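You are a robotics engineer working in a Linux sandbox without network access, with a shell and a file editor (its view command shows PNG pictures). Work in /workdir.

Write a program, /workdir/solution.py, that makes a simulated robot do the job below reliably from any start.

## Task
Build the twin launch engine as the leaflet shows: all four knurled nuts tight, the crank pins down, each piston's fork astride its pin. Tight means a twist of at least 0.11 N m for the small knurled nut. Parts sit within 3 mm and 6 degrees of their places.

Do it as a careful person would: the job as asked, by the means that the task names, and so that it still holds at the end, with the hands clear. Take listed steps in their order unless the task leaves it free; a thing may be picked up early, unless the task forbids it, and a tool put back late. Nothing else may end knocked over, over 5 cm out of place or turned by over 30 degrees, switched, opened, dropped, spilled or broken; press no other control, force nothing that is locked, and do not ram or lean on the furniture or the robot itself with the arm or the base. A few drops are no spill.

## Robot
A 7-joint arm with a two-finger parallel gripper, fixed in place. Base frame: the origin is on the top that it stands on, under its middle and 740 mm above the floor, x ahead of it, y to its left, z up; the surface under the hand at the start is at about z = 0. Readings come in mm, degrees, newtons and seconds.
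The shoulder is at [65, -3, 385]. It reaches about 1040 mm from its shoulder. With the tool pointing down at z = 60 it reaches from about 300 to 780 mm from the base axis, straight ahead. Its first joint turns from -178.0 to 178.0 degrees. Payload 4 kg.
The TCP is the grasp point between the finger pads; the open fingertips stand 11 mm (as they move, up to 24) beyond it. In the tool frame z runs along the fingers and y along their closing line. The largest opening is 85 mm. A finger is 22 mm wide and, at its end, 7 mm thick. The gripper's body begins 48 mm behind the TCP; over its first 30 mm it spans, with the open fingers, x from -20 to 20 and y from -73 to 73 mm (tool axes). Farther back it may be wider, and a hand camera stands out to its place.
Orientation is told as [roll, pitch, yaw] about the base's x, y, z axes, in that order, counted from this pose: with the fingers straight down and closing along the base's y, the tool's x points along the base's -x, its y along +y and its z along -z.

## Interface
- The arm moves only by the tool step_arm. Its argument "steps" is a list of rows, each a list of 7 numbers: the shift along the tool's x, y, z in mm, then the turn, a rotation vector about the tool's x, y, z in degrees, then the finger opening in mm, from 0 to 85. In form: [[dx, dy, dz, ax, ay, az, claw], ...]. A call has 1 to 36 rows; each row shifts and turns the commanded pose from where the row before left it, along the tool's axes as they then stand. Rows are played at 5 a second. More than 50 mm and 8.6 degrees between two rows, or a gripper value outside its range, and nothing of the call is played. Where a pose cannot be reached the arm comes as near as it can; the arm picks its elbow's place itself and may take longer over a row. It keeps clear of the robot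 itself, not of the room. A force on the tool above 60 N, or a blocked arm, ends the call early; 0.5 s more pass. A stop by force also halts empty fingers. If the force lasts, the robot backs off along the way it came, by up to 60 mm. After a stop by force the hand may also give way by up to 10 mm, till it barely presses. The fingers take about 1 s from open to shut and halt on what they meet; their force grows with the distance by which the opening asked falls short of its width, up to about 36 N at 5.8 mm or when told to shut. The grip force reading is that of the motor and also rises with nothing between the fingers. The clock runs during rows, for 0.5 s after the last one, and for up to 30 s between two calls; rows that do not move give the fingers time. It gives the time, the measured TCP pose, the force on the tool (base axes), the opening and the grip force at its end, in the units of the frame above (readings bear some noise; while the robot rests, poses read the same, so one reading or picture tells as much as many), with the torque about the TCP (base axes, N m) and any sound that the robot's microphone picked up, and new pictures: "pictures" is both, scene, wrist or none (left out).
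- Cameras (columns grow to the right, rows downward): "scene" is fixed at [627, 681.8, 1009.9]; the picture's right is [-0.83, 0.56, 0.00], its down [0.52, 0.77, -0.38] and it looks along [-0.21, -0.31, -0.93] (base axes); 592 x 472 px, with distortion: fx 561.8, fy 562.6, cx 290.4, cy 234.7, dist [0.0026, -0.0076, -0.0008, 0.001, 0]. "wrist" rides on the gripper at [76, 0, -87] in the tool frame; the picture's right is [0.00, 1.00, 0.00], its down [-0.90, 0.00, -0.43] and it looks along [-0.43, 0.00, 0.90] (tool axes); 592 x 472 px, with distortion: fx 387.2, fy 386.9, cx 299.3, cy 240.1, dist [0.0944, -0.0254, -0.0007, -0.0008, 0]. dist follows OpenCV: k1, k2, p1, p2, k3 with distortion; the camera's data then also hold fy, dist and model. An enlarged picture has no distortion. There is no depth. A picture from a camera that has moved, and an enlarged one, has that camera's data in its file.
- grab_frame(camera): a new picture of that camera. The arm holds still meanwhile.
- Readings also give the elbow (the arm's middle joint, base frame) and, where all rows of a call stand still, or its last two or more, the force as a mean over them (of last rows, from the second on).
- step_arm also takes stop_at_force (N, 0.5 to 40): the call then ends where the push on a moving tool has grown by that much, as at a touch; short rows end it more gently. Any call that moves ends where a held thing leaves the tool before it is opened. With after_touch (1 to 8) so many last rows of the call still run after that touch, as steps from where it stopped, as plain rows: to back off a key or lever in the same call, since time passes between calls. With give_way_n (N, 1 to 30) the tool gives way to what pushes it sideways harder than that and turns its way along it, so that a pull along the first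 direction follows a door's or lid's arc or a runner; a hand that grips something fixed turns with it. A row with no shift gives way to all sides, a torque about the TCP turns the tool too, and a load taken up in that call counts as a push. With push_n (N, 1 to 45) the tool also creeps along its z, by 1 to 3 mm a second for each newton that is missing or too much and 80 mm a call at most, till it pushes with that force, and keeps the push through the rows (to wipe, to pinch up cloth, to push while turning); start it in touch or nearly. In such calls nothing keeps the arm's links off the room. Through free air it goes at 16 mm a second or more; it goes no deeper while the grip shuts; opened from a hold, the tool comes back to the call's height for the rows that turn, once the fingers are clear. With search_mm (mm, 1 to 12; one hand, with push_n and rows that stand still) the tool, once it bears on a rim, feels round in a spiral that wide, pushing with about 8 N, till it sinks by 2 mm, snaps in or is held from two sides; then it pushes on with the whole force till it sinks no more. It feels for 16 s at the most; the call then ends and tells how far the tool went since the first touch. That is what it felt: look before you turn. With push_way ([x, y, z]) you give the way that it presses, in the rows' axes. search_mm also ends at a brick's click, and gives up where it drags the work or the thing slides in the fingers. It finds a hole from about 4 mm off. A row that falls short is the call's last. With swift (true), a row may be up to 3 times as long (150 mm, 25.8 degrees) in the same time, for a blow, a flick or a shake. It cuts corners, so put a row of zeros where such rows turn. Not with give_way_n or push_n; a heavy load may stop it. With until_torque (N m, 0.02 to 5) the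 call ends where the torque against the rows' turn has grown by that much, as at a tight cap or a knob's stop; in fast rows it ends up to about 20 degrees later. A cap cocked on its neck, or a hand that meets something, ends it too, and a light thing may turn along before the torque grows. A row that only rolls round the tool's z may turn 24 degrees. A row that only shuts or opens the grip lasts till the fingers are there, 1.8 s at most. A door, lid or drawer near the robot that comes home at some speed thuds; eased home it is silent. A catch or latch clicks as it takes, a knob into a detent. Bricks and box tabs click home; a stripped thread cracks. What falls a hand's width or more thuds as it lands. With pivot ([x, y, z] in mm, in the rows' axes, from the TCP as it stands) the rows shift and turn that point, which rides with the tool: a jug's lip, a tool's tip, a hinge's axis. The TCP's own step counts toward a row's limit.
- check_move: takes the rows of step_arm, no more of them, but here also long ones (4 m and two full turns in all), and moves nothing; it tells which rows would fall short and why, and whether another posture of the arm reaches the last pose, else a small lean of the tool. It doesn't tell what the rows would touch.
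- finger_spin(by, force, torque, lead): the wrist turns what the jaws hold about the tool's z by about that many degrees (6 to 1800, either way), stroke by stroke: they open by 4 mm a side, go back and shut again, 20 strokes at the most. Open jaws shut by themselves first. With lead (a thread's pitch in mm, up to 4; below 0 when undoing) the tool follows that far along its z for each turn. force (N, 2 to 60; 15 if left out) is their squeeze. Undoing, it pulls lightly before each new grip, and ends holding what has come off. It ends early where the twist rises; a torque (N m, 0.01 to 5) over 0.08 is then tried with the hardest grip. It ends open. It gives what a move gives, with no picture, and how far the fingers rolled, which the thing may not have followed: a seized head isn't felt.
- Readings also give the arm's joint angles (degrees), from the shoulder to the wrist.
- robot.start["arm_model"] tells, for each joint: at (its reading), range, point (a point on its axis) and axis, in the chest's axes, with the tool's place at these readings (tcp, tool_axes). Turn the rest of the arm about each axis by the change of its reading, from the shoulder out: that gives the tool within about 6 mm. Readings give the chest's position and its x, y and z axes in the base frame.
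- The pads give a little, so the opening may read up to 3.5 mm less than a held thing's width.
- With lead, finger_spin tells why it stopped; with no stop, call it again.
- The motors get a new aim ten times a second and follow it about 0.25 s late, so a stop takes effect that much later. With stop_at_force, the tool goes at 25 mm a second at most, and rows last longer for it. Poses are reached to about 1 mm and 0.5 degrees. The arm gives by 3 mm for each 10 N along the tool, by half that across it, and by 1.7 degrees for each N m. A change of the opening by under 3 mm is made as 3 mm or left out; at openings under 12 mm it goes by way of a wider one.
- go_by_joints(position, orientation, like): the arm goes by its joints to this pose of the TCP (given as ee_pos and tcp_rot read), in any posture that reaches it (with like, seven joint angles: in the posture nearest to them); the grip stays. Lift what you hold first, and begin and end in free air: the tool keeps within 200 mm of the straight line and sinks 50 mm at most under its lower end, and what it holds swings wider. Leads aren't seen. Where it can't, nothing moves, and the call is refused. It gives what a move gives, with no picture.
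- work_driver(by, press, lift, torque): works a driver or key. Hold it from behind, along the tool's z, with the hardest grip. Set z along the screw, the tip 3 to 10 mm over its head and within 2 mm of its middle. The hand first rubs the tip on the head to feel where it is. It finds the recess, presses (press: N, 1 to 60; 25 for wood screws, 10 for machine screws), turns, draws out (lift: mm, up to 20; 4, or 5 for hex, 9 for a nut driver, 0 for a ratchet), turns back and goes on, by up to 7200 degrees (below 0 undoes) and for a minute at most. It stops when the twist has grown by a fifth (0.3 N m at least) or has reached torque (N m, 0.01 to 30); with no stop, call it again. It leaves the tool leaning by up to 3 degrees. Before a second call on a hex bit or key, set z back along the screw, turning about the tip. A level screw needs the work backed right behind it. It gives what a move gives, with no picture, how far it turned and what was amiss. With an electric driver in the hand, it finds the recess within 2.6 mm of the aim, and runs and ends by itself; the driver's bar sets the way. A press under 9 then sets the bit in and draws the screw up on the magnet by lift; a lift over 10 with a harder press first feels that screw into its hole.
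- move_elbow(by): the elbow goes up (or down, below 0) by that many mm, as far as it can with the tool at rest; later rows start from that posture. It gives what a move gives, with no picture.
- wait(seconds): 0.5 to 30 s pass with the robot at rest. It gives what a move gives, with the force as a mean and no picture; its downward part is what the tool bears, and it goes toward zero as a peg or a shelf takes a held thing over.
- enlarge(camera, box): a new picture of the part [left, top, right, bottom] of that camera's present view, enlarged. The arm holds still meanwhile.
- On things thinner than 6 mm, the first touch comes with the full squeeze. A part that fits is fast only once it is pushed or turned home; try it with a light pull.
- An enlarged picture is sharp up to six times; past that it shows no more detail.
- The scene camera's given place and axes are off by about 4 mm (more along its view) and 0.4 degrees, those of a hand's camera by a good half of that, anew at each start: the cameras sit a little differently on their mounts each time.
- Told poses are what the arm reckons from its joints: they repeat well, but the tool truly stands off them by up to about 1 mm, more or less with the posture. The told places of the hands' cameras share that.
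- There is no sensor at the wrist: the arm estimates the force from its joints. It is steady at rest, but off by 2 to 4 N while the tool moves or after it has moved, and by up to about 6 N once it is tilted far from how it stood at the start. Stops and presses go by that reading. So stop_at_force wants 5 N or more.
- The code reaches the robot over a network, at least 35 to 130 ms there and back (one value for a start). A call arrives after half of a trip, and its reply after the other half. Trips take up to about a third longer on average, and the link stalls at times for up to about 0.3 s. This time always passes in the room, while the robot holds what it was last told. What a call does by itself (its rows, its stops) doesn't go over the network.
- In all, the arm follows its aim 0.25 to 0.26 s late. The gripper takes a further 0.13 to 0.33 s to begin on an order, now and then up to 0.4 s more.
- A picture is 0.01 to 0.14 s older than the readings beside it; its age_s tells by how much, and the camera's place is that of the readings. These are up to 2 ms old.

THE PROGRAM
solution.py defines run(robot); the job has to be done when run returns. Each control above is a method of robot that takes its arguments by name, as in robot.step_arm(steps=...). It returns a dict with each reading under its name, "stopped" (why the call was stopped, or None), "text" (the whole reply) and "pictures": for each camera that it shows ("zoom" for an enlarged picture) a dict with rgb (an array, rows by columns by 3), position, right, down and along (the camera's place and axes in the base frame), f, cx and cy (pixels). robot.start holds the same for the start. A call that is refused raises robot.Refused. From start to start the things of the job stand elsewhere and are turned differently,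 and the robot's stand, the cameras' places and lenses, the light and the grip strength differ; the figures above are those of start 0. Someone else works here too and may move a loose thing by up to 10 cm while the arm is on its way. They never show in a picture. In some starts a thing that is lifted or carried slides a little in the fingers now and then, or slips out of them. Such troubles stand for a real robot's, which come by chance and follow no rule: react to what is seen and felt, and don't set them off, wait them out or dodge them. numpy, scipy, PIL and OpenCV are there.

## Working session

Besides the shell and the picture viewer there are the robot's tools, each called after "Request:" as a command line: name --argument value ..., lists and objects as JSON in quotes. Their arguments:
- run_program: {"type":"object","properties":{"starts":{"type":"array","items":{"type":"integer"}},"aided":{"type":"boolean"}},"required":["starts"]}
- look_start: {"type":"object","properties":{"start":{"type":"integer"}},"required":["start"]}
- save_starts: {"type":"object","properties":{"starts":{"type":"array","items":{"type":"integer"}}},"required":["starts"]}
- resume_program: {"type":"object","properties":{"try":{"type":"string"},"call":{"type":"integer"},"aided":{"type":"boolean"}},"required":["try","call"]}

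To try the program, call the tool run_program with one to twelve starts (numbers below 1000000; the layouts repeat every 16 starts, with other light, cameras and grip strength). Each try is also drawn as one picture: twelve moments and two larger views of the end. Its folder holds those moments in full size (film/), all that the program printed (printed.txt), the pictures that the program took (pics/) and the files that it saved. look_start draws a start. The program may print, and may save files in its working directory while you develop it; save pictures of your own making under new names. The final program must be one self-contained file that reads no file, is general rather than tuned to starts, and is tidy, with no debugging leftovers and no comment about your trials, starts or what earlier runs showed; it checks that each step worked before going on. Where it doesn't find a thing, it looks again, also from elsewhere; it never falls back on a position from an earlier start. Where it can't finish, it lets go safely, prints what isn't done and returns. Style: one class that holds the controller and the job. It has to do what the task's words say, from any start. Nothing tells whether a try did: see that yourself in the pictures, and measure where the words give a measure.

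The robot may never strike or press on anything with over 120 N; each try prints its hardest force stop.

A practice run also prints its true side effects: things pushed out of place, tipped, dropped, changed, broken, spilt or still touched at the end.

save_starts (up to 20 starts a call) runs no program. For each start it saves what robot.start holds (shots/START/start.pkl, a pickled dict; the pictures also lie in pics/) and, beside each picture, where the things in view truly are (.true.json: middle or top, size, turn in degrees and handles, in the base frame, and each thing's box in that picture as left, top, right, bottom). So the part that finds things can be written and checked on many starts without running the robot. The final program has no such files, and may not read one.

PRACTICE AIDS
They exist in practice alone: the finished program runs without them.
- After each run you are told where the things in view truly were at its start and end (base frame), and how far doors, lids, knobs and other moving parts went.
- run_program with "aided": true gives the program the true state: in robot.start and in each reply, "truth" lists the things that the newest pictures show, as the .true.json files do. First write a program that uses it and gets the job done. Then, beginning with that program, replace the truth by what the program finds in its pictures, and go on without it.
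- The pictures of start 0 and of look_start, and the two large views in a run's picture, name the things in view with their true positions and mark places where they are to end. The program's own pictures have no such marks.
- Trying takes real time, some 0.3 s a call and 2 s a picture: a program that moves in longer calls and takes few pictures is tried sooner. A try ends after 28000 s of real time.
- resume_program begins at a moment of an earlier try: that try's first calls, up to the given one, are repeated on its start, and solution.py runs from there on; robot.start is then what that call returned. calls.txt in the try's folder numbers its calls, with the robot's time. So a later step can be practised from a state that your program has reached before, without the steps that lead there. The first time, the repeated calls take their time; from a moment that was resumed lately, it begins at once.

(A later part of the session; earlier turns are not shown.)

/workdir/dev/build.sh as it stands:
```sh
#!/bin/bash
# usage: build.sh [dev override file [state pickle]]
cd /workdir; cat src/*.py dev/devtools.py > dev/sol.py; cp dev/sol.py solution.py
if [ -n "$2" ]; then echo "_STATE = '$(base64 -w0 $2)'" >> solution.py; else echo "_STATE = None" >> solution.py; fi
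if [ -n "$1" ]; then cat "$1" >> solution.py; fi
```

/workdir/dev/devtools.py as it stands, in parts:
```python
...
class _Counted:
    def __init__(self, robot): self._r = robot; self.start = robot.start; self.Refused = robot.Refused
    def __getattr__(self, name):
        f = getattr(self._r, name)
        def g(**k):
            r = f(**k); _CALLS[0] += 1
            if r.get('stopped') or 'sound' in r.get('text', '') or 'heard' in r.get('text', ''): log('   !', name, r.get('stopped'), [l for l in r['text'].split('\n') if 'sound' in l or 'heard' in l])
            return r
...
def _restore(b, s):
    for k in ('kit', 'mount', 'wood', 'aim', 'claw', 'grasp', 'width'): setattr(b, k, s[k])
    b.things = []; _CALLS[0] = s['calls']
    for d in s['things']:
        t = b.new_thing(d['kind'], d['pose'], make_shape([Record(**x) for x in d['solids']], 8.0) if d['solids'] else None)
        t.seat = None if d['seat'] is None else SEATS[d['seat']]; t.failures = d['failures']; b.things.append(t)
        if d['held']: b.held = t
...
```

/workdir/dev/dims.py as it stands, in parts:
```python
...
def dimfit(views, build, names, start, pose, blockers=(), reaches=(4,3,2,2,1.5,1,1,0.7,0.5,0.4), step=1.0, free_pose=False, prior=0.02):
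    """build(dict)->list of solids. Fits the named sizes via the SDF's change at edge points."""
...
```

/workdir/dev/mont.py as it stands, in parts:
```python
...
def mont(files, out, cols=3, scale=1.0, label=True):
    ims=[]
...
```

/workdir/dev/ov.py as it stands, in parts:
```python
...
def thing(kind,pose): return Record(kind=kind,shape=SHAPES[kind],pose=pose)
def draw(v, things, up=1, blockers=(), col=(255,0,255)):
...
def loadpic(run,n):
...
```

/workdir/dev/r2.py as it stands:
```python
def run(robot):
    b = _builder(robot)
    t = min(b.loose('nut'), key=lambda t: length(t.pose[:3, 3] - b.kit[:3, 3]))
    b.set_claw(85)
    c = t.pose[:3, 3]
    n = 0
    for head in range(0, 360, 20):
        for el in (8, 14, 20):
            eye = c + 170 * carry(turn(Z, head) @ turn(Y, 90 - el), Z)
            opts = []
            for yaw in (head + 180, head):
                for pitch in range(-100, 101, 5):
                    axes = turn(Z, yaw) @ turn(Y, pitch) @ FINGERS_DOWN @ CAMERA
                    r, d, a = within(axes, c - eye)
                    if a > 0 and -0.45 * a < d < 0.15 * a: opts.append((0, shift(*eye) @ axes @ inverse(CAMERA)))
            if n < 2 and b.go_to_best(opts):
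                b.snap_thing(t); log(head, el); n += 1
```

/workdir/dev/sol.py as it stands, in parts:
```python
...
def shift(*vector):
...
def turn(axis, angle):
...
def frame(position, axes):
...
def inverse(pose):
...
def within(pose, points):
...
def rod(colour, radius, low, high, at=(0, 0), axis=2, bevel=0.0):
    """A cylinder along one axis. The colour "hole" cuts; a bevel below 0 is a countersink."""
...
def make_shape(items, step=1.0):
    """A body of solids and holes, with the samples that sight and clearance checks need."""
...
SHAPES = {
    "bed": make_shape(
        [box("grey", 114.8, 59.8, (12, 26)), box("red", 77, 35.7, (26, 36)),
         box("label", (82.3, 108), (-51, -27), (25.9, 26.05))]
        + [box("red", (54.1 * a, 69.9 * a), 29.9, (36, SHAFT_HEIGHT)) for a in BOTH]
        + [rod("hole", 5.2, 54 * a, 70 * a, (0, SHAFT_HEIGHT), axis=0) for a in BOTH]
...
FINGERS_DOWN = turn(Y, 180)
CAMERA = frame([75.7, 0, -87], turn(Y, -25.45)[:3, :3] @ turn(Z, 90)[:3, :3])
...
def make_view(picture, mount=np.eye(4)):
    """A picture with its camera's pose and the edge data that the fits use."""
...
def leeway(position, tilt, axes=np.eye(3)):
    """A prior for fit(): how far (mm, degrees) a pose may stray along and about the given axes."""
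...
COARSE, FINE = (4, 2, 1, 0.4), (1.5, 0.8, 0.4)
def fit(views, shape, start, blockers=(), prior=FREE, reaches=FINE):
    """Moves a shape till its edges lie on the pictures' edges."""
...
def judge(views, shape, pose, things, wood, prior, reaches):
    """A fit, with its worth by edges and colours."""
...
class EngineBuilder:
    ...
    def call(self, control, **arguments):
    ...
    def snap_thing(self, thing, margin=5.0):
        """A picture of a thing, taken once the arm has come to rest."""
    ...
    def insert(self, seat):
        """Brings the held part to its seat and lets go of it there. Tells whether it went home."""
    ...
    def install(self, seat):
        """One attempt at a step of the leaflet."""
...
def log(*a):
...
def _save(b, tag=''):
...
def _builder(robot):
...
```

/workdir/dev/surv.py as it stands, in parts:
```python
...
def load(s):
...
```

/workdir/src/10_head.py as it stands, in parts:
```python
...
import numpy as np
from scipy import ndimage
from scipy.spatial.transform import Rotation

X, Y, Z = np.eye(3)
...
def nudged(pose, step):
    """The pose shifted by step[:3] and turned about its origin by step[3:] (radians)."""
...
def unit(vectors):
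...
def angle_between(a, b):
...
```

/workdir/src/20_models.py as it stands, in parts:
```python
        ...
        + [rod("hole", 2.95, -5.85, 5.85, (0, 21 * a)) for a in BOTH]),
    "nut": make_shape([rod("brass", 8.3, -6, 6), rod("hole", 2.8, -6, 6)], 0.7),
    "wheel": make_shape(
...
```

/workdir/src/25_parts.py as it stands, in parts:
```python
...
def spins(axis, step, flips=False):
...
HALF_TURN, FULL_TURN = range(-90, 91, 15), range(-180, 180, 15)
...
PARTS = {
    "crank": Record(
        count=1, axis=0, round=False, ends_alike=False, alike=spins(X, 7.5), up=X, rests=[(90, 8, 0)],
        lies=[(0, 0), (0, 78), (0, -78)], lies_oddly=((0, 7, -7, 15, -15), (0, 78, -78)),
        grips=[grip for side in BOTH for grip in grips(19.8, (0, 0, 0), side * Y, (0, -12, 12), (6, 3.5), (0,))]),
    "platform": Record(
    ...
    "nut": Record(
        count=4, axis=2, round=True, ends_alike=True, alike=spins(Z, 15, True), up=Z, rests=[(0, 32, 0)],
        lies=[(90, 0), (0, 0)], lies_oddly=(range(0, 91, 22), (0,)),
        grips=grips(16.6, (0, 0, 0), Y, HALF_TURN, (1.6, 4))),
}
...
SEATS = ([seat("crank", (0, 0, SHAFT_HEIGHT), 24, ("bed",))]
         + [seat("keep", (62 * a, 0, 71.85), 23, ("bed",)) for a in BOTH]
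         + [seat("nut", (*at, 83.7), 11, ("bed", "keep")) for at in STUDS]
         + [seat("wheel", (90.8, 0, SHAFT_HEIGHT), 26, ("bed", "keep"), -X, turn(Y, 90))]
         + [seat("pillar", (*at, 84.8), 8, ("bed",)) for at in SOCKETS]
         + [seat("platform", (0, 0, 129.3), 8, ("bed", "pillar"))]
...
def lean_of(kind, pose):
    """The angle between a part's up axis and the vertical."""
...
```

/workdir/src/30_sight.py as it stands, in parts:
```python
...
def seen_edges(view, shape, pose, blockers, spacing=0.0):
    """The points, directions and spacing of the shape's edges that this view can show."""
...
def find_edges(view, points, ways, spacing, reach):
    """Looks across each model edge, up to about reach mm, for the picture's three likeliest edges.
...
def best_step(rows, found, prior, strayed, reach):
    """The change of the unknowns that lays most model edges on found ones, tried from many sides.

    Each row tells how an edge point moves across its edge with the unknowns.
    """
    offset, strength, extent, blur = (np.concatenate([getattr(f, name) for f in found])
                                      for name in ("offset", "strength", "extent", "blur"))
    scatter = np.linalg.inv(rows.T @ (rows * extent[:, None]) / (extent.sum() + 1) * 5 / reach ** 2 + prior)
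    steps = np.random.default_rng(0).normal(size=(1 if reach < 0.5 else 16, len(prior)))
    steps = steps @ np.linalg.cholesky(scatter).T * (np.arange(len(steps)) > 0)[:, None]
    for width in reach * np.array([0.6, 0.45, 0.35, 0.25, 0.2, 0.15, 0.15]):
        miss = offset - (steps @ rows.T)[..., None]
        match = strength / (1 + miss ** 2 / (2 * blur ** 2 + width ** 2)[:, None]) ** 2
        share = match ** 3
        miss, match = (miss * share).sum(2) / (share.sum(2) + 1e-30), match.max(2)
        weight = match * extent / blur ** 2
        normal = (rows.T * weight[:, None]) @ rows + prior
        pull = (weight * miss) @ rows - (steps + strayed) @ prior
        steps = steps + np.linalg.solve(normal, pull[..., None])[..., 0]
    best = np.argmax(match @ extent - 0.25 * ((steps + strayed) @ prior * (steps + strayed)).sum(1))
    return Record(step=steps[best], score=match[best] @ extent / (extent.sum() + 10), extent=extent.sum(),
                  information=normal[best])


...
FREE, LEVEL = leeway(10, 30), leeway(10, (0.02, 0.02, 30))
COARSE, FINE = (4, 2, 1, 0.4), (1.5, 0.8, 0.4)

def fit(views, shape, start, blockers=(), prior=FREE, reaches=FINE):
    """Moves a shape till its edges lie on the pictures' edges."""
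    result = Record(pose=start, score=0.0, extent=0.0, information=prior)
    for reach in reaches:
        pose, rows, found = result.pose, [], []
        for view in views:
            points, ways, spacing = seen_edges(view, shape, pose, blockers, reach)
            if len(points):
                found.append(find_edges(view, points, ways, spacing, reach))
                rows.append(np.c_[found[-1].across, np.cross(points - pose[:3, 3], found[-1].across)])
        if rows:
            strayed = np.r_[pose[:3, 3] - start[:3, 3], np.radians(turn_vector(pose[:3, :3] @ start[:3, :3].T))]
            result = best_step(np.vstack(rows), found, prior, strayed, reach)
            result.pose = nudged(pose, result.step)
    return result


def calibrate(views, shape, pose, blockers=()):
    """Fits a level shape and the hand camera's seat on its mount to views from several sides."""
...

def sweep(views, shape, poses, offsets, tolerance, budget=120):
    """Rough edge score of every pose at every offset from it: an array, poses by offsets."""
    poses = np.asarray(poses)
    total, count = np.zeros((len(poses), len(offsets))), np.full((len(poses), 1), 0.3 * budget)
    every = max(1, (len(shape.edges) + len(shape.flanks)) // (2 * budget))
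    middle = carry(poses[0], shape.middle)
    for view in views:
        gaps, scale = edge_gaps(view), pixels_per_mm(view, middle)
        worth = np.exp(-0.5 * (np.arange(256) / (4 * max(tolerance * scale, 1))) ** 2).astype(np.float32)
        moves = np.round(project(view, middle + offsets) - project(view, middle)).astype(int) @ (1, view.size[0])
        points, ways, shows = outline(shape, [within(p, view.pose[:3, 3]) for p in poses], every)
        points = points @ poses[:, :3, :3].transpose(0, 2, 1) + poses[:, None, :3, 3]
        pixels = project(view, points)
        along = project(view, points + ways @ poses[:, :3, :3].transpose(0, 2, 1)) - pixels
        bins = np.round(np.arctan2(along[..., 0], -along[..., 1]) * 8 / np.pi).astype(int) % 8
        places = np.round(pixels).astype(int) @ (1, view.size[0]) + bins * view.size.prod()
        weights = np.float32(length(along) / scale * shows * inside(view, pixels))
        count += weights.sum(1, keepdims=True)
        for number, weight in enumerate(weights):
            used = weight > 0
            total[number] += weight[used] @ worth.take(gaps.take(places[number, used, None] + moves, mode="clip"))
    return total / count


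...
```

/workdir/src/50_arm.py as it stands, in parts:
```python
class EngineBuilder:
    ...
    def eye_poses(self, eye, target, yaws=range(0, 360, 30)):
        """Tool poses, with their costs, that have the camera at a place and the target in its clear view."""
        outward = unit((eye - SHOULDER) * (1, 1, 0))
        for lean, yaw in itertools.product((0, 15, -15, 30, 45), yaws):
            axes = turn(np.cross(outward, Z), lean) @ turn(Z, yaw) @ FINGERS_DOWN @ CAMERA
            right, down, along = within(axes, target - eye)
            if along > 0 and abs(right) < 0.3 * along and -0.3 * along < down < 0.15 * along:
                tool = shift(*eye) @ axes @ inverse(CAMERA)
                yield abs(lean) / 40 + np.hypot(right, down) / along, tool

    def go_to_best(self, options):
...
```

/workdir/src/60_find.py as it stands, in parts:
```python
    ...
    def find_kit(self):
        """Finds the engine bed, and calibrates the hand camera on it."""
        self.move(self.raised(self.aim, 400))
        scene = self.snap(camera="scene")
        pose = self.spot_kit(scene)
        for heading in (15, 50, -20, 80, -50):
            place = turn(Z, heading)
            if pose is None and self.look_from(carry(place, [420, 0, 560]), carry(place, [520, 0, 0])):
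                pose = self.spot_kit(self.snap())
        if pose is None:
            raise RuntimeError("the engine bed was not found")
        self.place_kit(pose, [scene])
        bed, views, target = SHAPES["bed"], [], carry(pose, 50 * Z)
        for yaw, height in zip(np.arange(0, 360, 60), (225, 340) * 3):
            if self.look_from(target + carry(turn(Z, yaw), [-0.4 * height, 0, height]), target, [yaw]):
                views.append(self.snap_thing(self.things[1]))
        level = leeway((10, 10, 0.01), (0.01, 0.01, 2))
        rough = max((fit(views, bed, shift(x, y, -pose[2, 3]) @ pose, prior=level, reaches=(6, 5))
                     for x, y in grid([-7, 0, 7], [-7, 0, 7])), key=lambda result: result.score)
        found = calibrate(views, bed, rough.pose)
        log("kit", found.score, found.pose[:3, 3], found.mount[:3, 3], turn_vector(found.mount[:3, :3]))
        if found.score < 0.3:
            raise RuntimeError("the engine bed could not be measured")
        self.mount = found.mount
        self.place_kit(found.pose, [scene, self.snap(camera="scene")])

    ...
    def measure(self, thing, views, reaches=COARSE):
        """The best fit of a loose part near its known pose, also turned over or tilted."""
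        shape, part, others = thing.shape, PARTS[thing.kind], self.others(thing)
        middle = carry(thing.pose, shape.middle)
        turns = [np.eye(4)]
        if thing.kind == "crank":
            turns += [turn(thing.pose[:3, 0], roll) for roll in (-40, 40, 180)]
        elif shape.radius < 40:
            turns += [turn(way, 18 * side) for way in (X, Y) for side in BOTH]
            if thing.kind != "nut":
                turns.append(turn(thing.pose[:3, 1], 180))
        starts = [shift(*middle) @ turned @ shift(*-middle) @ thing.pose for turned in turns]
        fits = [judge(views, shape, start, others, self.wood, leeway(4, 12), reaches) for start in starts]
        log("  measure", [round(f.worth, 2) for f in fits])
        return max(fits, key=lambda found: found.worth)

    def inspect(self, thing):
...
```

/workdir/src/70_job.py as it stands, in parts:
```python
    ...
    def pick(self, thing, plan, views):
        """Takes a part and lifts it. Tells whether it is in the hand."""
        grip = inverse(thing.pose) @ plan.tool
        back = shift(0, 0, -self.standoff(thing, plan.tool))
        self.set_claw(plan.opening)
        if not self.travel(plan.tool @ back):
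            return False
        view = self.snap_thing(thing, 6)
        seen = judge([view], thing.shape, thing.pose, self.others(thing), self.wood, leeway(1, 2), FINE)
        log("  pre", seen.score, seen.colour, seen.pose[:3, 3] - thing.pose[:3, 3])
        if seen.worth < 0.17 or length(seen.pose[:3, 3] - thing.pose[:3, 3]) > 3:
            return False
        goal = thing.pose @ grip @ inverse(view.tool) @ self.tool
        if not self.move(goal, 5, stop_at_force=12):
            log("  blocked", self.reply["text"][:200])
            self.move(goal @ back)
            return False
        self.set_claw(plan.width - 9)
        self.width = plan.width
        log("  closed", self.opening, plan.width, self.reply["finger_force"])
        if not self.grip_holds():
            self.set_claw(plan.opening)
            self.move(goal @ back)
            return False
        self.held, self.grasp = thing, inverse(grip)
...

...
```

```bash
cd /workdir; python - <<'E'
p='dev/devtools.py'; s=open(p).read()
s=s.replace("""    def __init__(self, robot): self._r = robot; self.start = robot.start; self.Refused = robot.Refused
""","""    def __init__(self, robot):
        self._r = robot; self.start = dict(robot.start); self.Refused = robot.Refused
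        if _STATE:
            self.start = dict(robot.wait(seconds=0.5)); _CALLS[0] += 1
            self.start['pictures'] = {c: robot.grab_frame(camera=c)['pictures'][c] for c in ('wrist', 'scene')}; _CALLS[0] += 2
""")
s=s.replace("_CALLS[0] = s['calls']","_CALLS[0] += s['calls']")
open(p,'w').write(s)
E
dev/build.sh dev/r2.py runs/011_start1/state_0159.pkl
```

```text
(no output)
```

Request:
resume_program --try "011_start1" --call 159

```text
start 1: the program ran to its end; ended at 249 s after 12 calls; force stops 0; side effects: none; picture: runs/013_start1/film.png
truly, at the start (base frame, mm): bright twin crank middle [560.0, 326.0, 30.0], turned 90.0 degrees; brass bearing keep middle [532.0, 8.0, 18.0], turned -175.0 degrees; brass bearing keep middle [495.0, 60.0, 18.0], turned 90.0 degrees; maroon disc wheel middle [606.0, 416.0, 48.0], turned -162.0 degrees; turned pillar middle [513.0, 122.0, 61.0], turned 90.0 degrees; turned pillar middle [463.0, 122.0, 61.0], turned 90.0 degrees; turned pillar middle [513.0, 169.0, 61.0], turned 90.0 degrees; turned pillar middle [463.0, 169.0, 61.0], turned 90.0 degrees; maroon cylinder platform middle [363.0, 63.0, 24.0], turned 90.0 degrees; lagged cylinder middle [555.0, 568.0, 38.0], turned 90.0 degrees; fork-ended piston middle [370.0, 520.0, 87.0], turned 90.0 degrees; brass gland head middle [450.0, 534.0, 23.0], turned 71.0 degrees; lagged cylinder middle [364.0, 658.0, 38.0], turned -149.0 degrees; fork-ended piston middle [370.0, 610.0, 87.0], turned 90.0 degrees; brass gland head middle [533.0, 707.0, 13.0], turned 56.0 degrees; small knurled nut middle [590.0, 208.0, 18.0], turned 87.0 degrees
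truly, at the end (base frame, mm): bright twin crank middle [420.0, 338.0, 62.0], turned 90.0 degrees; brass bearing keep middle [420.0, 387.0, 72.0], turned -90.0 degrees; brass bearing keep middle [420.0, 263.0, 72.0], turned 90.0 degrees; maroon disc wheel middle [606.0, 416.0, 48.0], turned -162.0 degrees; turned pillar middle [513.0, 122.0, 61.0], turned 90.0 degrees; turned pillar middle [463.0, 122.0, 61.0], turned 90.0 degrees; turned pillar middle [513.0, 169.0, 61.0], turned 90.0 degrees; turned pillar middle [463.0, 169.0, 61.0], turned 90.0 degrees; maroon cylinder platform middle [363.0, 63.0, 24.0], turned 90.0 degrees; lagged cylinder middle [555.0, 568.0, 38.0], turned 90.0 degrees; fork-ended piston middle [370.0, 520.0, 87.0], turned 90.0 degrees; brass gland head middle [450.0, 534.0, 23.0], turned 71.0 degrees; lagged cylinder middle [364.0, 658.0, 38.0], turned -149.0 degrees; fork-ended piston middle [370.0, 610.0, 87.0], turned 90.0 degrees; brass gland head middle [533.0, 707.0, 13.0], turned 56.0 degrees; small knurled nut middle [590.0, 208.0, 18.0], turned 87.0 degrees
```

```bash
cd /workdir; cat runs/013_start1/log.txt; ls runs/013_start1/pics/*.png; tail -14 runs/013_start1/calls.txt; python dev/mont.py /tmp/m.png 2 1 $(ls runs/013_start1/pics/*zoom.png | tail -2)
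```

```text
168|7 220 14
171|8 220 20
runs/013_start1/pics/186_zoom.png
runs/013_start1/pics/188_wrist.png
runs/013_start1/pics/189_scene.png
runs/013_start1/pics/196_zoom.png
runs/013_start1/pics/199_zoom.png
158 230.9 s wait
159 230.9 s enlarge
160 232.0 s wait
161 232.1 s grab_frame
162 232.2 s grab_frame
163 233.8 s step_arm
164 236.9 s step_arm
165 243.2 s go_by_joints
166 245.6 s step_arm
167 246.6 s wait
168 246.7 s enlarge
169 248.1 s go_by_joints
170 249.2 s wait
171 249.2 s enlarge
```

View /tmp/m.png

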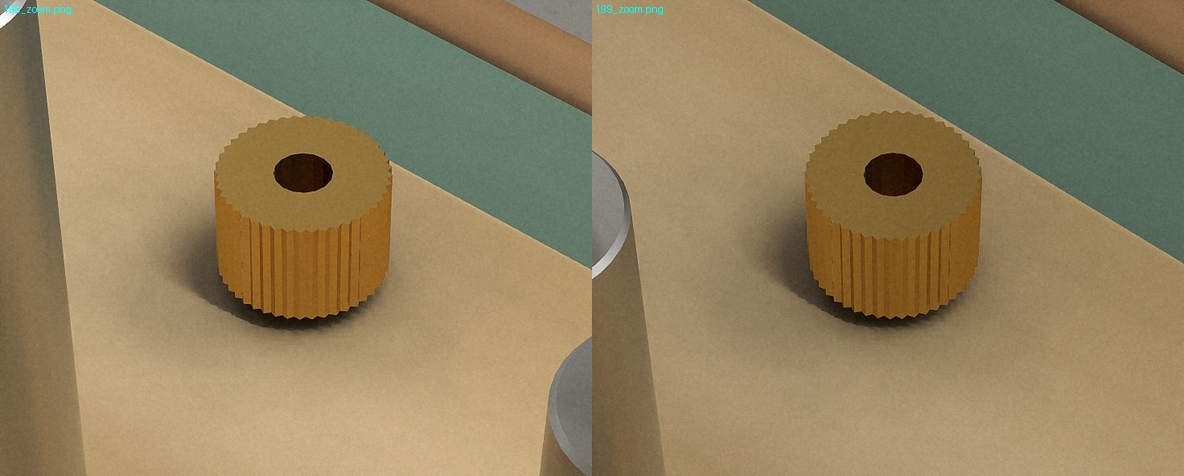

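```bash
cd /workdir; cat runs/013_start1/pics/196_zoom.json; echo; cat runs/013_start1/pics/199_zoom.json;  python - <<'E'
import sys; sys.path.insert(0,'/workdir/dev')
from ov import *
st=pickle.load(open('runs/011_start1/state_0159.pkl','rb'))
for t in st['things']:
    if t['kind']=='nut': print(t['pose'][:3,3])
E
```

```text
{"position": [443.4, 84.7, 171.3], "right": [0.6422, -0.7665, -0.0012], "down": [-0.667, -0.5581, -0.4936], "along": [0.3775, 0.3178, -0.8698], "f": 2339.0, "cx": 288.5, "cy": 1162.0, "age_s": 0.028}
{"position": [455.4, 94.0, 188.8], "right": [0.6416, -0.767, 0.0008], "down": [-0.6967, -0.5832, -0.4177], "along": [0.3209, 0.2675, -0.9085], "f": 2337.0, "cx": 294.5, "cy": 1132.2, "age_s": 0.03}[591.12 208.65  17.22]
[437.8    2.52  17.79]
[565.99 -58.33   5.59]
[549.99 109.61  17.89]
```

```bash
cd /workdir; python - <<'E'
p='src/50_arm.py'; s=open(p).read()
s=s.replace("""            axes = turn(np.cross(outward, Z), lean) @ turn(Z, yaw) @ FINGERS_DOWN @ CAMERA
            right, down, along = within(axes, target - eye)
            if along > 0 and abs(right) < 0.3 * along and -0.3 * along < down < 0.15 * along:
                tool = shift(*eye) @ axes @ inverse(CAMERA)
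                yield abs(lean) / 40 + np.hypot(right, down) / along, tool
""","""            camera = frame(eye, (turn(np.cross(outward, Z), lean) @ turn(Z, yaw) @ FINGERS_DOWN @ CAMERA)[:3, :3])
            right, down, along = within(camera, target)
            if along > 0 and abs(right) < 0.3 * along and -0.3 * along < down < 0.15 * along:
                yield abs(lean) / 40 + np.hypot(right, down) / along, camera @ inverse(CAMERA)
""")
open(p,'w').write(s)
p='dev/r2.py'; s=open(p).read()
s=s.replace("FINGERS_DOWN @ CAMERA\n","FINGERS_DOWN @ CAMERA; axes[:3,3]=0\n").replace("(8, 14, 20)","(15, 20, 26)").replace("170 *","230 *")
open(p,'w').write(s)
E
dev/build.sh dev/r2.py runs/011_start1/state_0159.pkl
```

```text
(no output)
```

Request:
resume_program --try "011_start1" --call 159

```text
start 1: the program ran to its end; ended at 244 s after 12 calls; force stops 0; side effects: none; picture: runs/014_start1/film.png
truly, at the start (base frame, mm): bright twin crank middle [560.0, 326.0, 30.0], turned 90.0 degrees; brass bearing keep middle [532.0, 8.0, 18.0], turned -175.0 degrees; brass bearing keep middle [495.0, 60.0, 18.0], turned 90.0 degrees; maroon disc wheel middle [606.0, 416.0, 48.0], turned -162.0 degrees; turned pillar middle [513.0, 122.0, 61.0], turned 90.0 degrees; turned pillar middle [463.0, 122.0, 61.0], turned 90.0 degrees; turned pillar middle [513.0, 169.0, 61.0], turned 90.0 degrees; turned pillar middle [463.0, 169.0, 61.0], turned 90.0 degrees; maroon cylinder platform middle [363.0, 63.0, 24.0], turned 90.0 degrees; lagged cylinder middle [555.0, 568.0, 38.0], turned 90.0 degrees; fork-ended piston middle [370.0, 520.0, 87.0], turned 90.0 degrees; brass gland head middle [450.0, 534.0, 23.0], turned 71.0 degrees; lagged cylinder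 middle [364.0, 658.0, 38.0], turned -149.0 degrees; fork-ended piston middle [370.0, 610.0, 87.0], turned 90.0 degrees; brass gland head middle [533.0, 707.0, 13.0], turned 56.0 degrees; small knurled nut middle [590.0, 208.0, 18.0], turned 87.0 degrees
truly, at the end (base frame, mm): bright twin crank middle [420.0, 338.0, 62.0], turned 90.0 degrees; brass bearing keep middle [420.0, 387.0, 72.0], turned -90.0 degrees; brass bearing keep middle [420.0, 263.0, 72.0], turned 90.0 degrees; maroon disc wheel middle [606.0, 416.0, 48.0], turned -162.0 degrees; turned pillar middle [513.0, 122.0, 61.0], turned 90.0 degrees; turned pillar middle [463.0, 122.0, 61.0], turned 90.0 degrees; turned pillar middle [513.0, 169.0, 61.0], turned 90.0 degrees; turned pillar middle [463.0, 169.0, 61.0], turned 90.0 degrees; maroon cylinder platform middle [363.0, 63.0, 24.0], turned 90.0 degrees; lagged cylinder middle [555.0, 568.0, 38.0], turned 90.0 degrees; fork-ended piston middle [370.0, 520.0, 87.0], turned 90.0 degrees; lagged cylinder middle [364.0, 658.0, 38.0], turned -149.0 degrees; fork-ended piston middle [370.0, 610.0, 87.0], turned 90.0 degrees; brass gland head middle [533.0, 707.0, 13.0], turned 56.0 degrees; small knurled nut middle [590.0, 208.0, 18.0], turned 87.0 degrees; small knurled nut middle [565.0, -59.0, 6.0], turned 166.0 degrees
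```

```bash
cd /workdir; R=$(ls -d runs/*/ | tail -1); cat $R/log.txt; python dev/mont.py /tmp/m.png 2 1 $(ls $R/pics/*zoom.png | tail -2)
```

```text
168|4 100 15
171|5 100 20
```

View /tmp/m.png

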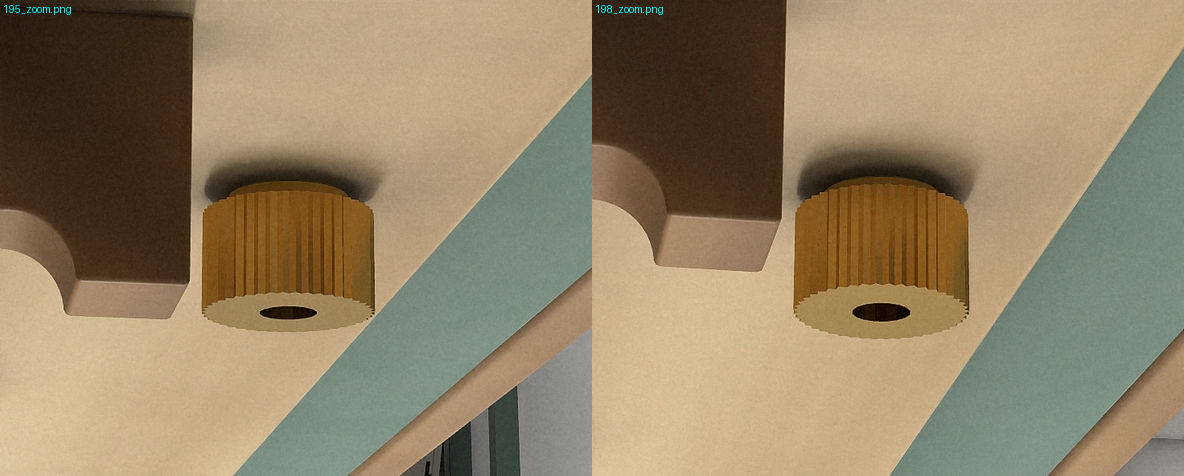

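```bash
cd /workdir; export OMP_NUM_THREADS=1 OPENBLAS_NUM_THREADS=1; cat > /tmp/a.py <<'E'
import sys; sys.path.insert(0,'/workdir/dev')
from dims import *
run='runs/011_start1'
st=pickle.load(open(run+'/state_0159.pkl','rb')); kit=st['kit']; M=st['mount']
V=[make_view(loadpic(r,n),M) for r,n in (('runs/014_start1',195),('runs/014_start1',198),('runs/013_start1',196),('runs/013_start1',199),(run,190),(run,193),(run,198))]
P=kit@shift(-117.4,-170.2,19)
b=lambda d:[rod('brass',d['r'],d['h'],6),rod('brass',d['b'],-6,d['h']),rod('hole',d['q'],-6,6)]
sh=make_shape(b(dict(r=8.4,h=-4,q=2.8,b=6)),.5)
poses=[fit([v],sh,P,prior=leeway(1.5,.2),reaches=(3,2,1,.5)).pose for v in V]
for p in poses: print(within(kit,p[:3,3]))
val,sh,poses=dimfit([[v] for v in V],b,['r','h','q','b'],dict(r=8.4,h=-4,q=2.8,b=6),poses,free_pose=False,reaches=(1,1,.7,.5,.4,.4),step=.4)
ims=[draw(v,[Record(shape=sh,pose=p)])[60:400,120:470] for v,p in zip(V,poses)][:4]
mont(ims,'/tmp/m.png',2,1.6)
E
python /tmp/a.py
```

```text
[-117.24 -169.94   18.76]
[-116.33 -169.76   19.27]
[-118.89 -169.39   19.61]
[-118.93 -169.81   19.35]
[-117.33 -170.27   18.94]
[-117.46 -170.08   19.54]
[-117.6  -170.34   19.75]
r=8.43(0.02) h=-4.01(0.05) q=2.82(0.03) b=5.63(0.12) score 0.70
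```

View /tmp/m.png

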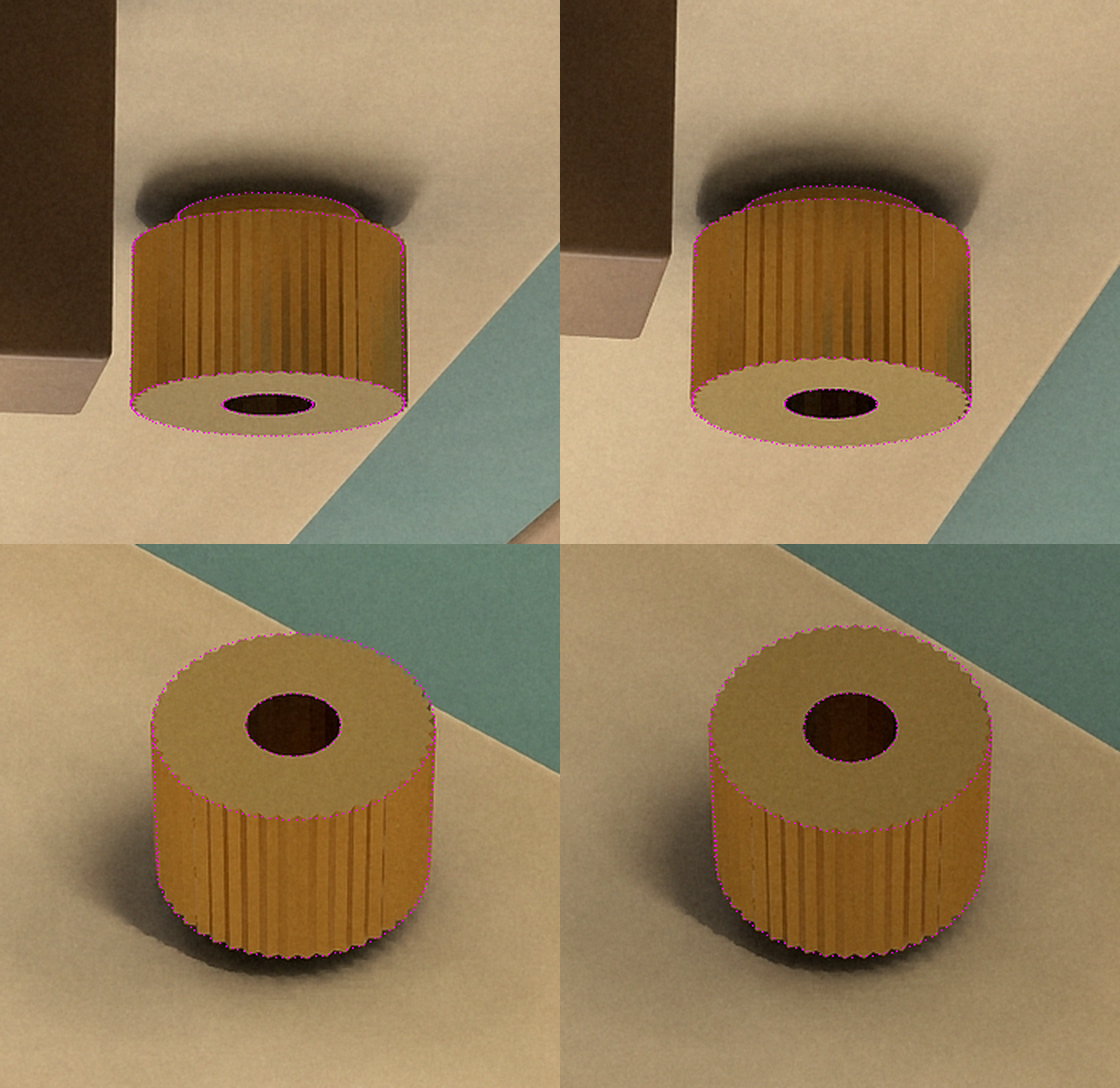

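```bash
cd /workdir; python - <<'E'
p='src/20_models.py'; s=open(p).read()
s=s.replace('''make_shape([rod("brass", 8.3, -6, 6), rod("hole", 2.8, -6, 6)], 0.7)''','''make_shape([rod("brass", 8.43, -4, 6), rod("brass", 5.8, -6, -3), rod("hole", 2.82, -6, 6)], 0.7)''')
open(p,'w').write(s)
p='src/25_parts.py'; s=open(p).read()
s=s.replace('''count=4, axis=2, round=True, ends_alike=True, alike=spins(Z, 15, True), up=Z, rests=[(0, 32, 0)],
        lies=[(90, 0), (0, 0)], lies_oddly=(range(0, 91, 22), (0,)),
        grips=grips(16.6, (0, 0, 0), Y, HALF_TURN, (1.6, 4))),''','''count=4, axis=2, round=True, ends_alike=False, alike=spins(Z, 15), up=Z, rests=[(0, 25, 0), (90, 20, 6)],
        lies=[(90, 0)], lies_oddly=((-90, 0, 45, 68), (0,)),
        grips=grips(16.9, (0, 0, 1), Y, FULL_TURN, (2.6, 4.5))),''')
open(p,'w').write(s)
E
cat > dev/r2.py <<'E'


def run(robot):
    b = _builder(robot)
    def fin(seat, goal, short):
        _save(b, 'nut'); log('at nut', b.reply['text'])
        b.snap_thing(b.held, 12)
        log(b.call('wait', seconds=1)['text'])
        for k in range(3):
            r = b.call('finger_spin', by=360, lead=0.8, force=15, torque=0.15)
            log(r['text'], {k: v for k, v in r.items() if k not in ('text', 'pictures')})
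            b.snap_thing(b.held, 12)
            v = b.snap_thing(b.held, 12)
            f = judge([v], b.held.shape, b.tool @ b.grasp, [], b.wood, leeway(3, 3), COARSE)
            log('nut at', f.score, within(b.kit, f.pose[:3, 3]), within(b.kit, b.tool[:3, 3]))
        return False
    b.finish = fin
    b.install(SEATS[3])
E
dev/build.sh dev/r2.py runs/011_start1/state_0159.pkl
```

```text
(no output)
```

Request:
resume_program --try "011_start1" --call 159

```text
start 1: the program ran to its end; ended at 421 s after 53 calls; force stops 0; side effects: lt nut0 is still touched; picture: runs/015_start1/film.png
truly, at the start (base frame, mm): bright twin crank middle [560.0, 326.0, 30.0], turned 90.0 degrees; brass bearing keep middle [532.0, 8.0, 18.0], turned -175.0 degrees; brass bearing keep middle [495.0, 60.0, 18.0], turned 90.0 degrees; maroon disc wheel middle [606.0, 416.0, 48.0], turned -162.0 degrees; turned pillar middle [513.0, 122.0, 61.0], turned 90.0 degrees; turned pillar middle [463.0, 122.0, 61.0], turned 90.0 degrees; turned pillar middle [513.0, 169.0, 61.0], turned 90.0 degrees; turned pillar middle [463.0, 169.0, 61.0], turned 90.0 degrees; maroon cylinder platform middle [363.0, 63.0, 24.0], turned 90.0 degrees; lagged cylinder middle [555.0, 568.0, 38.0], turned 90.0 degrees; fork-ended piston middle [370.0, 520.0, 87.0], turned 90.0 degrees; brass gland head middle [450.0, 534.0, 23.0], turned 71.0 degrees; lagged cylinder middle [364.0, 658.0, 38.0], turned -149.0 degrees; fork-ended piston middle [370.0, 610.0, 87.0], turned 90.0 degrees; brass gland head middle [533.0, 707.0, 13.0], turned 56.0 degrees; small knurled nut middle [590.0, 208.0, 18.0], turned 87.0 degrees
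truly, at the end (base frame, mm): bright twin crank middle [420.0, 338.0, 62.0], turned 90.0 degrees; brass bearing keep middle [420.0, 387.0, 72.0], turned -90.0 degrees; brass bearing keep middle [420.0, 263.0, 72.0], turned 90.0 degrees; maroon disc wheel middle [606.0, 416.0, 48.0], turned -162.0 degrees; turned pillar middle [513.0, 122.0, 61.0], turned 90.0 degrees; turned pillar middle [463.0, 122.0, 61.0], turned 90.0 degrees; turned pillar middle [513.0, 169.0, 61.0], turned 90.0 degrees; turned pillar middle [463.0, 169.0, 61.0], turned 90.0 degrees; maroon cylinder platform middle [363.0, 63.0, 24.0], turned 90.0 degrees; lagged cylinder middle [555.0, 568.0, 38.0], turned 90.0 degrees; fork-ended piston middle [370.0, 520.0, 87.0], turned 90.0 degrees; brass gland head middle [450.0, 534.0, 23.0], turned 71.0 degrees; lagged cylinder middle [364.0, 658.0, 38.0], turned -149.0 degrees; fork-ended piston middle [370.0, 610.0, 87.0], turned 90.0 degrees; brass gland head middle [533.0, 707.0, 13.0], turned 56.0 degrees; small knurled nut middle [441.0, 263.0, 87.0], turned 46.0 degrees
```

```bash
cd /workdir; R=$(ls -d runs/*/ | tail -1); cat $R/log.txt; python dev/mont.py /tmp/m.png 3 0.7 $(ls $R/pics/*zoom.png | tail -9 | sed -n '1,3p;5p;7p;9p')
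```

```text
171|7   measure (0.41 0.41 0.41 0.41 0.41)
171|7 inspect nut 2 [-117.5 -169.9 19.44] 2.90 0.41 0.90 (1.96 2.64)
171|8 plan (0.95 True 16.90 28.90 2.90)
177|13   pre 0.57 0.97 [0.36 0.19 0.04]
179|15   closed 16.90 16.90 22.60
182|17   hand 16.90 0.64 0.94 [0.24 0.37 0.15] [0.08 -2.33 0.00]
187|23   hand 16.90 0.52 0.93 [-0.02 0.02 0.03] [-0.03 0.16 -0.00]
188|24   guide 0.48 1269.75 [-0.58 -0.02 -0.10]
191|25   hand 16.90 0.53 0.94 [-0.09 0.01 0.12] [-0.02 -0.09 -0.00]
192|26   guide 0.48 1206.73 [-0.55 0.27 -0.11]
194|28    ! step_arm stopped in row 9: the force on the tool changed by as much as was asked; the commanded pose now lies on the row's line, as far along as the tool got ()
194|28   home nut 9.29 [0.60 0.19 -9.28] (-0.40 -1.60 1.50) stopped in row 9: the force on the tool changed by as much as was asked; the commanded pose now lies on the row's line, as far along as the tool got
194|28 at nut time: 290.0
ee_pos: [440.1, 262.9, 115.8]
tcp_rot: [0.0, 2.3, -149.9]
ft_force: [-0.4, -1.6, 1.5]
ft_torque: [0.24, 0.0, 0.16]
opening: 16.9
finger_force: 22.6
joint angles: [34.6, 42.8, 0.0, 105.8, 0.4, 29.1, -4.8]
elbow: [298.0, 158.0, 693.0]
joints allow a turn about the tool's z of: [230.0, -240.0]
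chest position: [0.1, -0.1, 384.7]
chest axes: [[1.0, 0.0, 0.0], [0.0, 1.0, 0.0], [0.0, 0.0, 1.0]]
stopped in row 9: the force on the tool changed by as much as was asked; the commanded pose now lies on the row's line, as far along as the tool got
197|31 time: 292.7
ee_pos: [440.2, 262.9, 115.9]
tcp_rot: [0.0, 2.3, -149.9]
ft_force: [-0.7, -1.9, 1.2]
mean force: [-0.6, -1.78, 1.24]
ft_torque: [0.24, 0.0, 0.16]
opening: 16.9
finger_force: 23.1
joint angles: [34.6, 42.8, 0.0, 105.8, 0.4, 29.1, -4.8]
elbow: [298.0, 158.0, 693.0]
chest position: [0.1, -0.1, 384.7]
chest axes: [[1.0, 0.0, 0.0], [0.0, 1.0, 0.0], [0.0, 0.0, 1.0]]
198|49 time: 314.8
ee_pos: [440.4, 263.2, 115.5]
tcp_rot: [0.3, -2.2, 29.8]
ft_force: [0.5, -0.4, 1.1]
mean force: [0.51, -0.29, 1.11]
ft_torque: [0.26, 0.06, 0.08]
opening: 25.9
finger_force: 0.2
joint angles: [61.4, 49.2, 42.0, 106.7, -49.9, 41.9, -141.0]
elbow: [219.9, 278.9, 656.0]
chest position: [0.1, -0.1, 384.7]
chest axes: [[1.0, 0.0, 0.0], [0.0, 1.0, 0.0], [0.0, 0.0, 1.0]]
fingers rolled: 360.0
strokes: 3 {'stopped': None, 'time': 314.8, 'ee_pos': [440.4, 263.2, 115.5], 'tcp_rot': [0.3, -2.2, 29.8], 'ft_force': [0.5, -0.4, 1.1], 'mean force': [0.51, -0.29, 1.11], 'ft_torque': [0.26, 0.06, 0.08], 'opening': 25.9, 'finger_force': 0.2, 'joint angles': [61.4, 49.2, 42.0, 106.7, -49.9, 41.9, -141.0], 'elbow': [219.9, 278.9, 656.0], 'chest position': [0.1, -0.1, 384.7], 'chest axes': [[1.0, 0.0, 0.0], [0.0, 1.0, 0.0], [0.0, 0.0, 1.0]], 'fingers rolled': 360.0, 'strokes': 3}
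202|51 nut at 0.59 [-61.9 -20.4 90.0] [-62.2 -19.63 115.7]
203|76 time: 348.9
ee_pos: [440.1, 262.6, 116.0]
tcp_rot: [0.4, -2.2, 29.8]
ft_force: [-0.2, 0.1, -0.5]
mean force: [-0.09, -0.05, -0.36]
ft_torque: [0.12, -0.04, 0.04]
opening: 25.9
finger_force: 0.1
joint angles: [61.2, 48.9, 41.6, 106.8, -49.5, 41.6, -141.2]
elbow: [219.8, 277.0, 658.1]
chest position: [0.1, -0.1, 384.7]
chest axes: [[1.0, 0.0, 0.0], [0.0, 1.0, 0.0], [0.0, 0.0, 1.0]]
fingers rolled: 360.0
strokes: 3 {'stopped': None, 'time': 348.9, 'ee_pos': [440.1, 262.6, 116.0], 'tcp_rot': [0.4, -2.2, 29.8], 'ft_force': [-0.2, 0.1, -0.5], 'mean force': [-0.09, -0.05, -0.36], 'ft_torque': [0.12, -0.04, 0.04], 'opening': 25.9, 'finger_force': 0.1, 'joint angles': [61.2, 48.9, 41.6, 106.8, -49.5, 41.6, -141.2], 'elbow': [219.8, 277.0, 658.1], 'chest position': [0.1, -0.1, 384.7], 'chest axes': [[1.0, 0.0, 0.0], [0.0, 1.0, 0.0], [0.0, 0.0, 1.0]], 'fingers rolled': 360.0, 'strokes': 3}
207|78 nut at 0.60 [-61.9 -20.5 89.5] [-62.8 -19.33 116.2]
208|120    ! finger_spin the grip shut on nothing ()
208|120 time: 418.7
ee_pos: [441.4, 243.9, 113.1]
tcp_rot: [1.9, 0.2, -83.7]
ft_force: [0.4, -0.2, 0.5]
mean force: [0.42, 0.04, 0.48]
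ft_torque: [0.11, 0.1, -0.01]
opening: 0.0
finger_force: 16.8
joint angles: [46.5, 43.7, 20.2, 107.8, -26.1, 31.2, 87.0]
elbow: [265.0, 208.1, 686.9]
chest position: [0.1, -0.1, 384.7]
chest axes: [[1.0, 0.0, 0.0], [0.0, 1.0, 0.0], [0.0, 0.0, 1.0]]
fingers rolled: 246.0
strokes: 5
stopped: the grip shut on nothing {'stopped': 'the grip shut on nothing', 'time': 418.7, 'ee_pos': [441.4, 243.9, 113.1], 'tcp_rot': [1.9, 0.2, -83.7], 'ft_force': [0.4, -0.2, 0.5], 'mean force': [0.42, 0.04, 0.48], 'ft_torque': [0.11, 0.1, -0.01], 'opening': 0.0, 'finger_force': 16.8, 'joint angles': [46.5, 43.7, 20.2, 107.8, -26.1, 31.2, 87.0], 'elbow': [265.0, 208.1, 686.9], 'chest position': [0.1, -0.1, 384.7], 'chest axes': [[1.0, 0.0, 0.0], [0.0, 1.0, 0.0], [0.0, 0.0, 1.0]], 'fingers rolled': 246.0, 'strokes': 5}
212|123 nut at 0.00 [-81.2 -21.8 90.3] [-81.5 -20.6 113.4]
```

View /tmp/m.png

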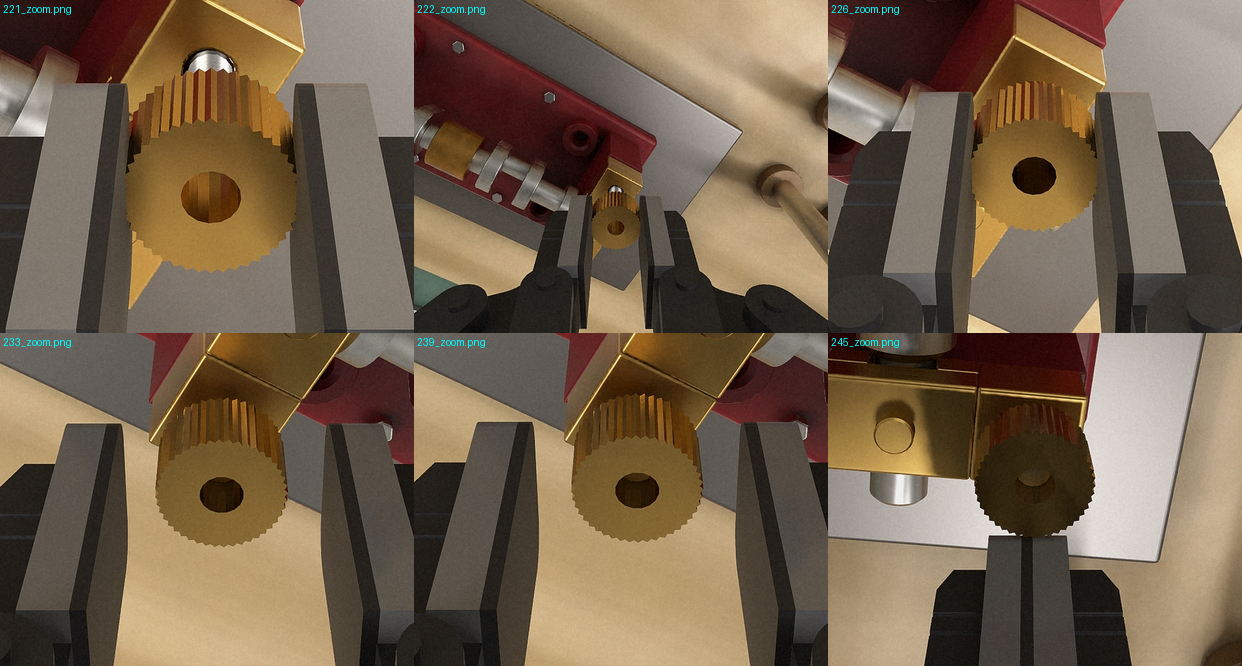

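```bash
cd /workdir; python - <<'E'
p='src/30_sight.py'; s=open(p).read()
a=s.index('def fit(views'); b=s.index('def sweep(')
s=s[:a]+'''def fit(views, shape, start, blockers=(), prior=FREE, reaches=FINE, calibrate=False):
    """Moves a shape till its edges lie on the pictures' edges.

    Each of several views may be shifted a little, since the arm stands off its told poses.
    To calibrate, the hand camera's seat on its mount is fitted too.
    """
    common = 12 if calibrate else 6
    slack = [0.5] * 3 * len(views) * (len(views) > 1)
    prior = block_diag(prior, np.diag(np.r_[([2.0] * 3 + [0.004] * 3) * calibrate, slack] ** -2))
    unknowns = np.zeros(len(prior))
    result = Record(score=0.0, extent=0.0)
    for reach in reaches:
        pose, rows, found = nudged(start, unknowns[:6]), [], []
        for number, view in enumerate(views):
            own = slice(common + 3 * number, common + 3 * number + 3)
            if calibrate:
                view.pose = view.told @ nudged(np.eye(4), unknowns[6:12])
            points, ways, spacing = seen_edges(view, shape, shift(*unknowns[own]) @ pose if slack else pose,
                                               blockers, reach * (1 + calibrate))
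            if len(points):
                found.append(find_edges(view, points, ways, spacing, reach))
                across = found[-1].across
                local = across @ view.pose[:3, :3]
                rows.append(np.zeros((len(points), len(unknowns))))
                rows[-1][:, :6] = np.c_[across, np.cross(points - pose[:3, 3], across)]
                if calibrate:
                    rows[-1][:, 6:12] = -np.c_[local, np.cross(within(view.pose, points), local)]
                if slack:
                    rows[-1][:, own] = across
        if rows:
            result = best_step(np.vstack(rows), found, prior, unknowns, reach)
            unknowns += result.step
    result.pose = nudged(start, unknowns[:6])
    result.mount = nudged(np.eye(4), unknowns[6:12]) if calibrate else None
    return result


'''+s[b:]
s=s.replace('''    return Record(step=steps[best], score=match[best] @ extent / (extent.sum() + 10), extent=extent.sum(),
                  information=normal[best])''','''    return Record(step=steps[best], score=match[best] @ extent / (extent.sum() + 10), extent=extent.sum())''')
open(p,'w').write(s)
p='src/10_head.py'; s=open(p).read()
s=s.replace("from scipy import ndimage\n","from scipy import ndimage\nfrom scipy.linalg import block_diag\n")
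open(p,'w').write(s)
p='src/60_find.py'; s=open(p).read()
s=s.replace("found = calibrate(views, bed, rough.pose)","found = fit(views, bed, rough.pose, (), leeway((4, 4, 0.3), (0.005, 0.005, 1.2)), (5, 4, 3, 2, 1, 0.4), True)")
s=s.replace('''        return max(fits, key=lambda found: found.worth)
''','''        best = max(fits, key=lambda found: found.worth)
        level = squared(thing.kind, best.pose)
        if level is not None:
            level = judge(views, shape, level, others, self.wood, LEVEL, FINE)
            log("  level", level.worth, lean_of(thing.kind, best.pose))
            best = level if level.worth > 0.92 * best.worth else best
        return best
''')
open(p,'w').write(s)
p='src/25_parts.py'; s=open(p).read()
s+='''

def squared(kind, pose):
    """The pose set exactly upright or flat if it is nearly so, else None."""
    up = pose[2, :3]
    plain = np.eye(3)[np.abs(up).argmax()] * np.sign(up)
    if PARTS[kind].round and abs(up[2]) < 0.5:
        plain = unit(up * (1, 1, 0))
    angle = angle_between(up, plain)
    if angle > 7 or kind == "crank":
        return None
    middle = SHAPES[kind].middle
    return pose @ shift(*middle) @ turn(unit(np.cross(plain, up)), angle) @ shift(*-middle)
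'''
open(p,'w').write(s)
p='src/70_job.py'; s=open(p).read()
s=s.replace("self.wood, leeway(1, 2), FINE)","self.wood, leeway((3, 3, 0.01), 0.01), COARSE)")
s=s.replace("goal = thing.pose @ grip @ inverse(view.tool) @ self.tool","goal = seen.pose @ grip @ inverse(view.tool) @ self.tool")
open(p,'w').write(s)
E
cat > dev/r2.py <<'E'


def run(robot):
    b = _builder(robot)
    def height(tag):
        v = b.snap_thing(b.held, 8)
        P = b.kit @ SEATS[3].pose; P[2, 3] = (b.tool @ b.grasp)[2, 3]
        f = judge([v], b.held.shape, P, [], b.wood, leeway((.01, .01, 5), .01), (6, 4, 2, 1, .4))
        g = judge([v], b.held.shape, f.pose, [], b.wood, leeway(2, 3), FINE)
        log(tag, 'nut at', f.score, within(b.kit, f.pose[:3, 3]), g.score, within(b.kit, g.pose[:3, 3]), lean_of('nut', g.pose), 'tool', within(b.kit, (b.tool @ b.grasp)[:3, 3]), b.reply['mean force'], b.reply['ft_torque'], b.joints)
        return g.pose[2, 3]
    def fin(seat, goal, short):
        _save(b, 'nut'); height('touch')
        for k in range(10):
            r = b.call('step_arm', steps=[[0, 0, 0, 0, 0, 20, 8.]] * 9 if k == 0 else [[0, 0, 0, 0, 0, 0, 8.]] + [[0, 0, 0, 0, 0, 20, 8.]] * 9)
            height('turned')
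            r = b.call('step_arm', steps=[[0, 0, 0, 0, 0, 0, 25.]] + [[0, 0, 0, 0, 0, -20, 25.]] * 9)
            z = height('back')
            b.call('step_arm', steps=[[0, 0, float(np.clip((b.tool @ b.grasp)[2, 3] - z, -1, 4)), 0, 0, 0, 25.]])
        return False
    b.finish = fin
    b.install(SEATS[3])
E
dev/build.sh dev/r2.py runs/011_start1/state_0159.pkl
```

```text
(no output)
```

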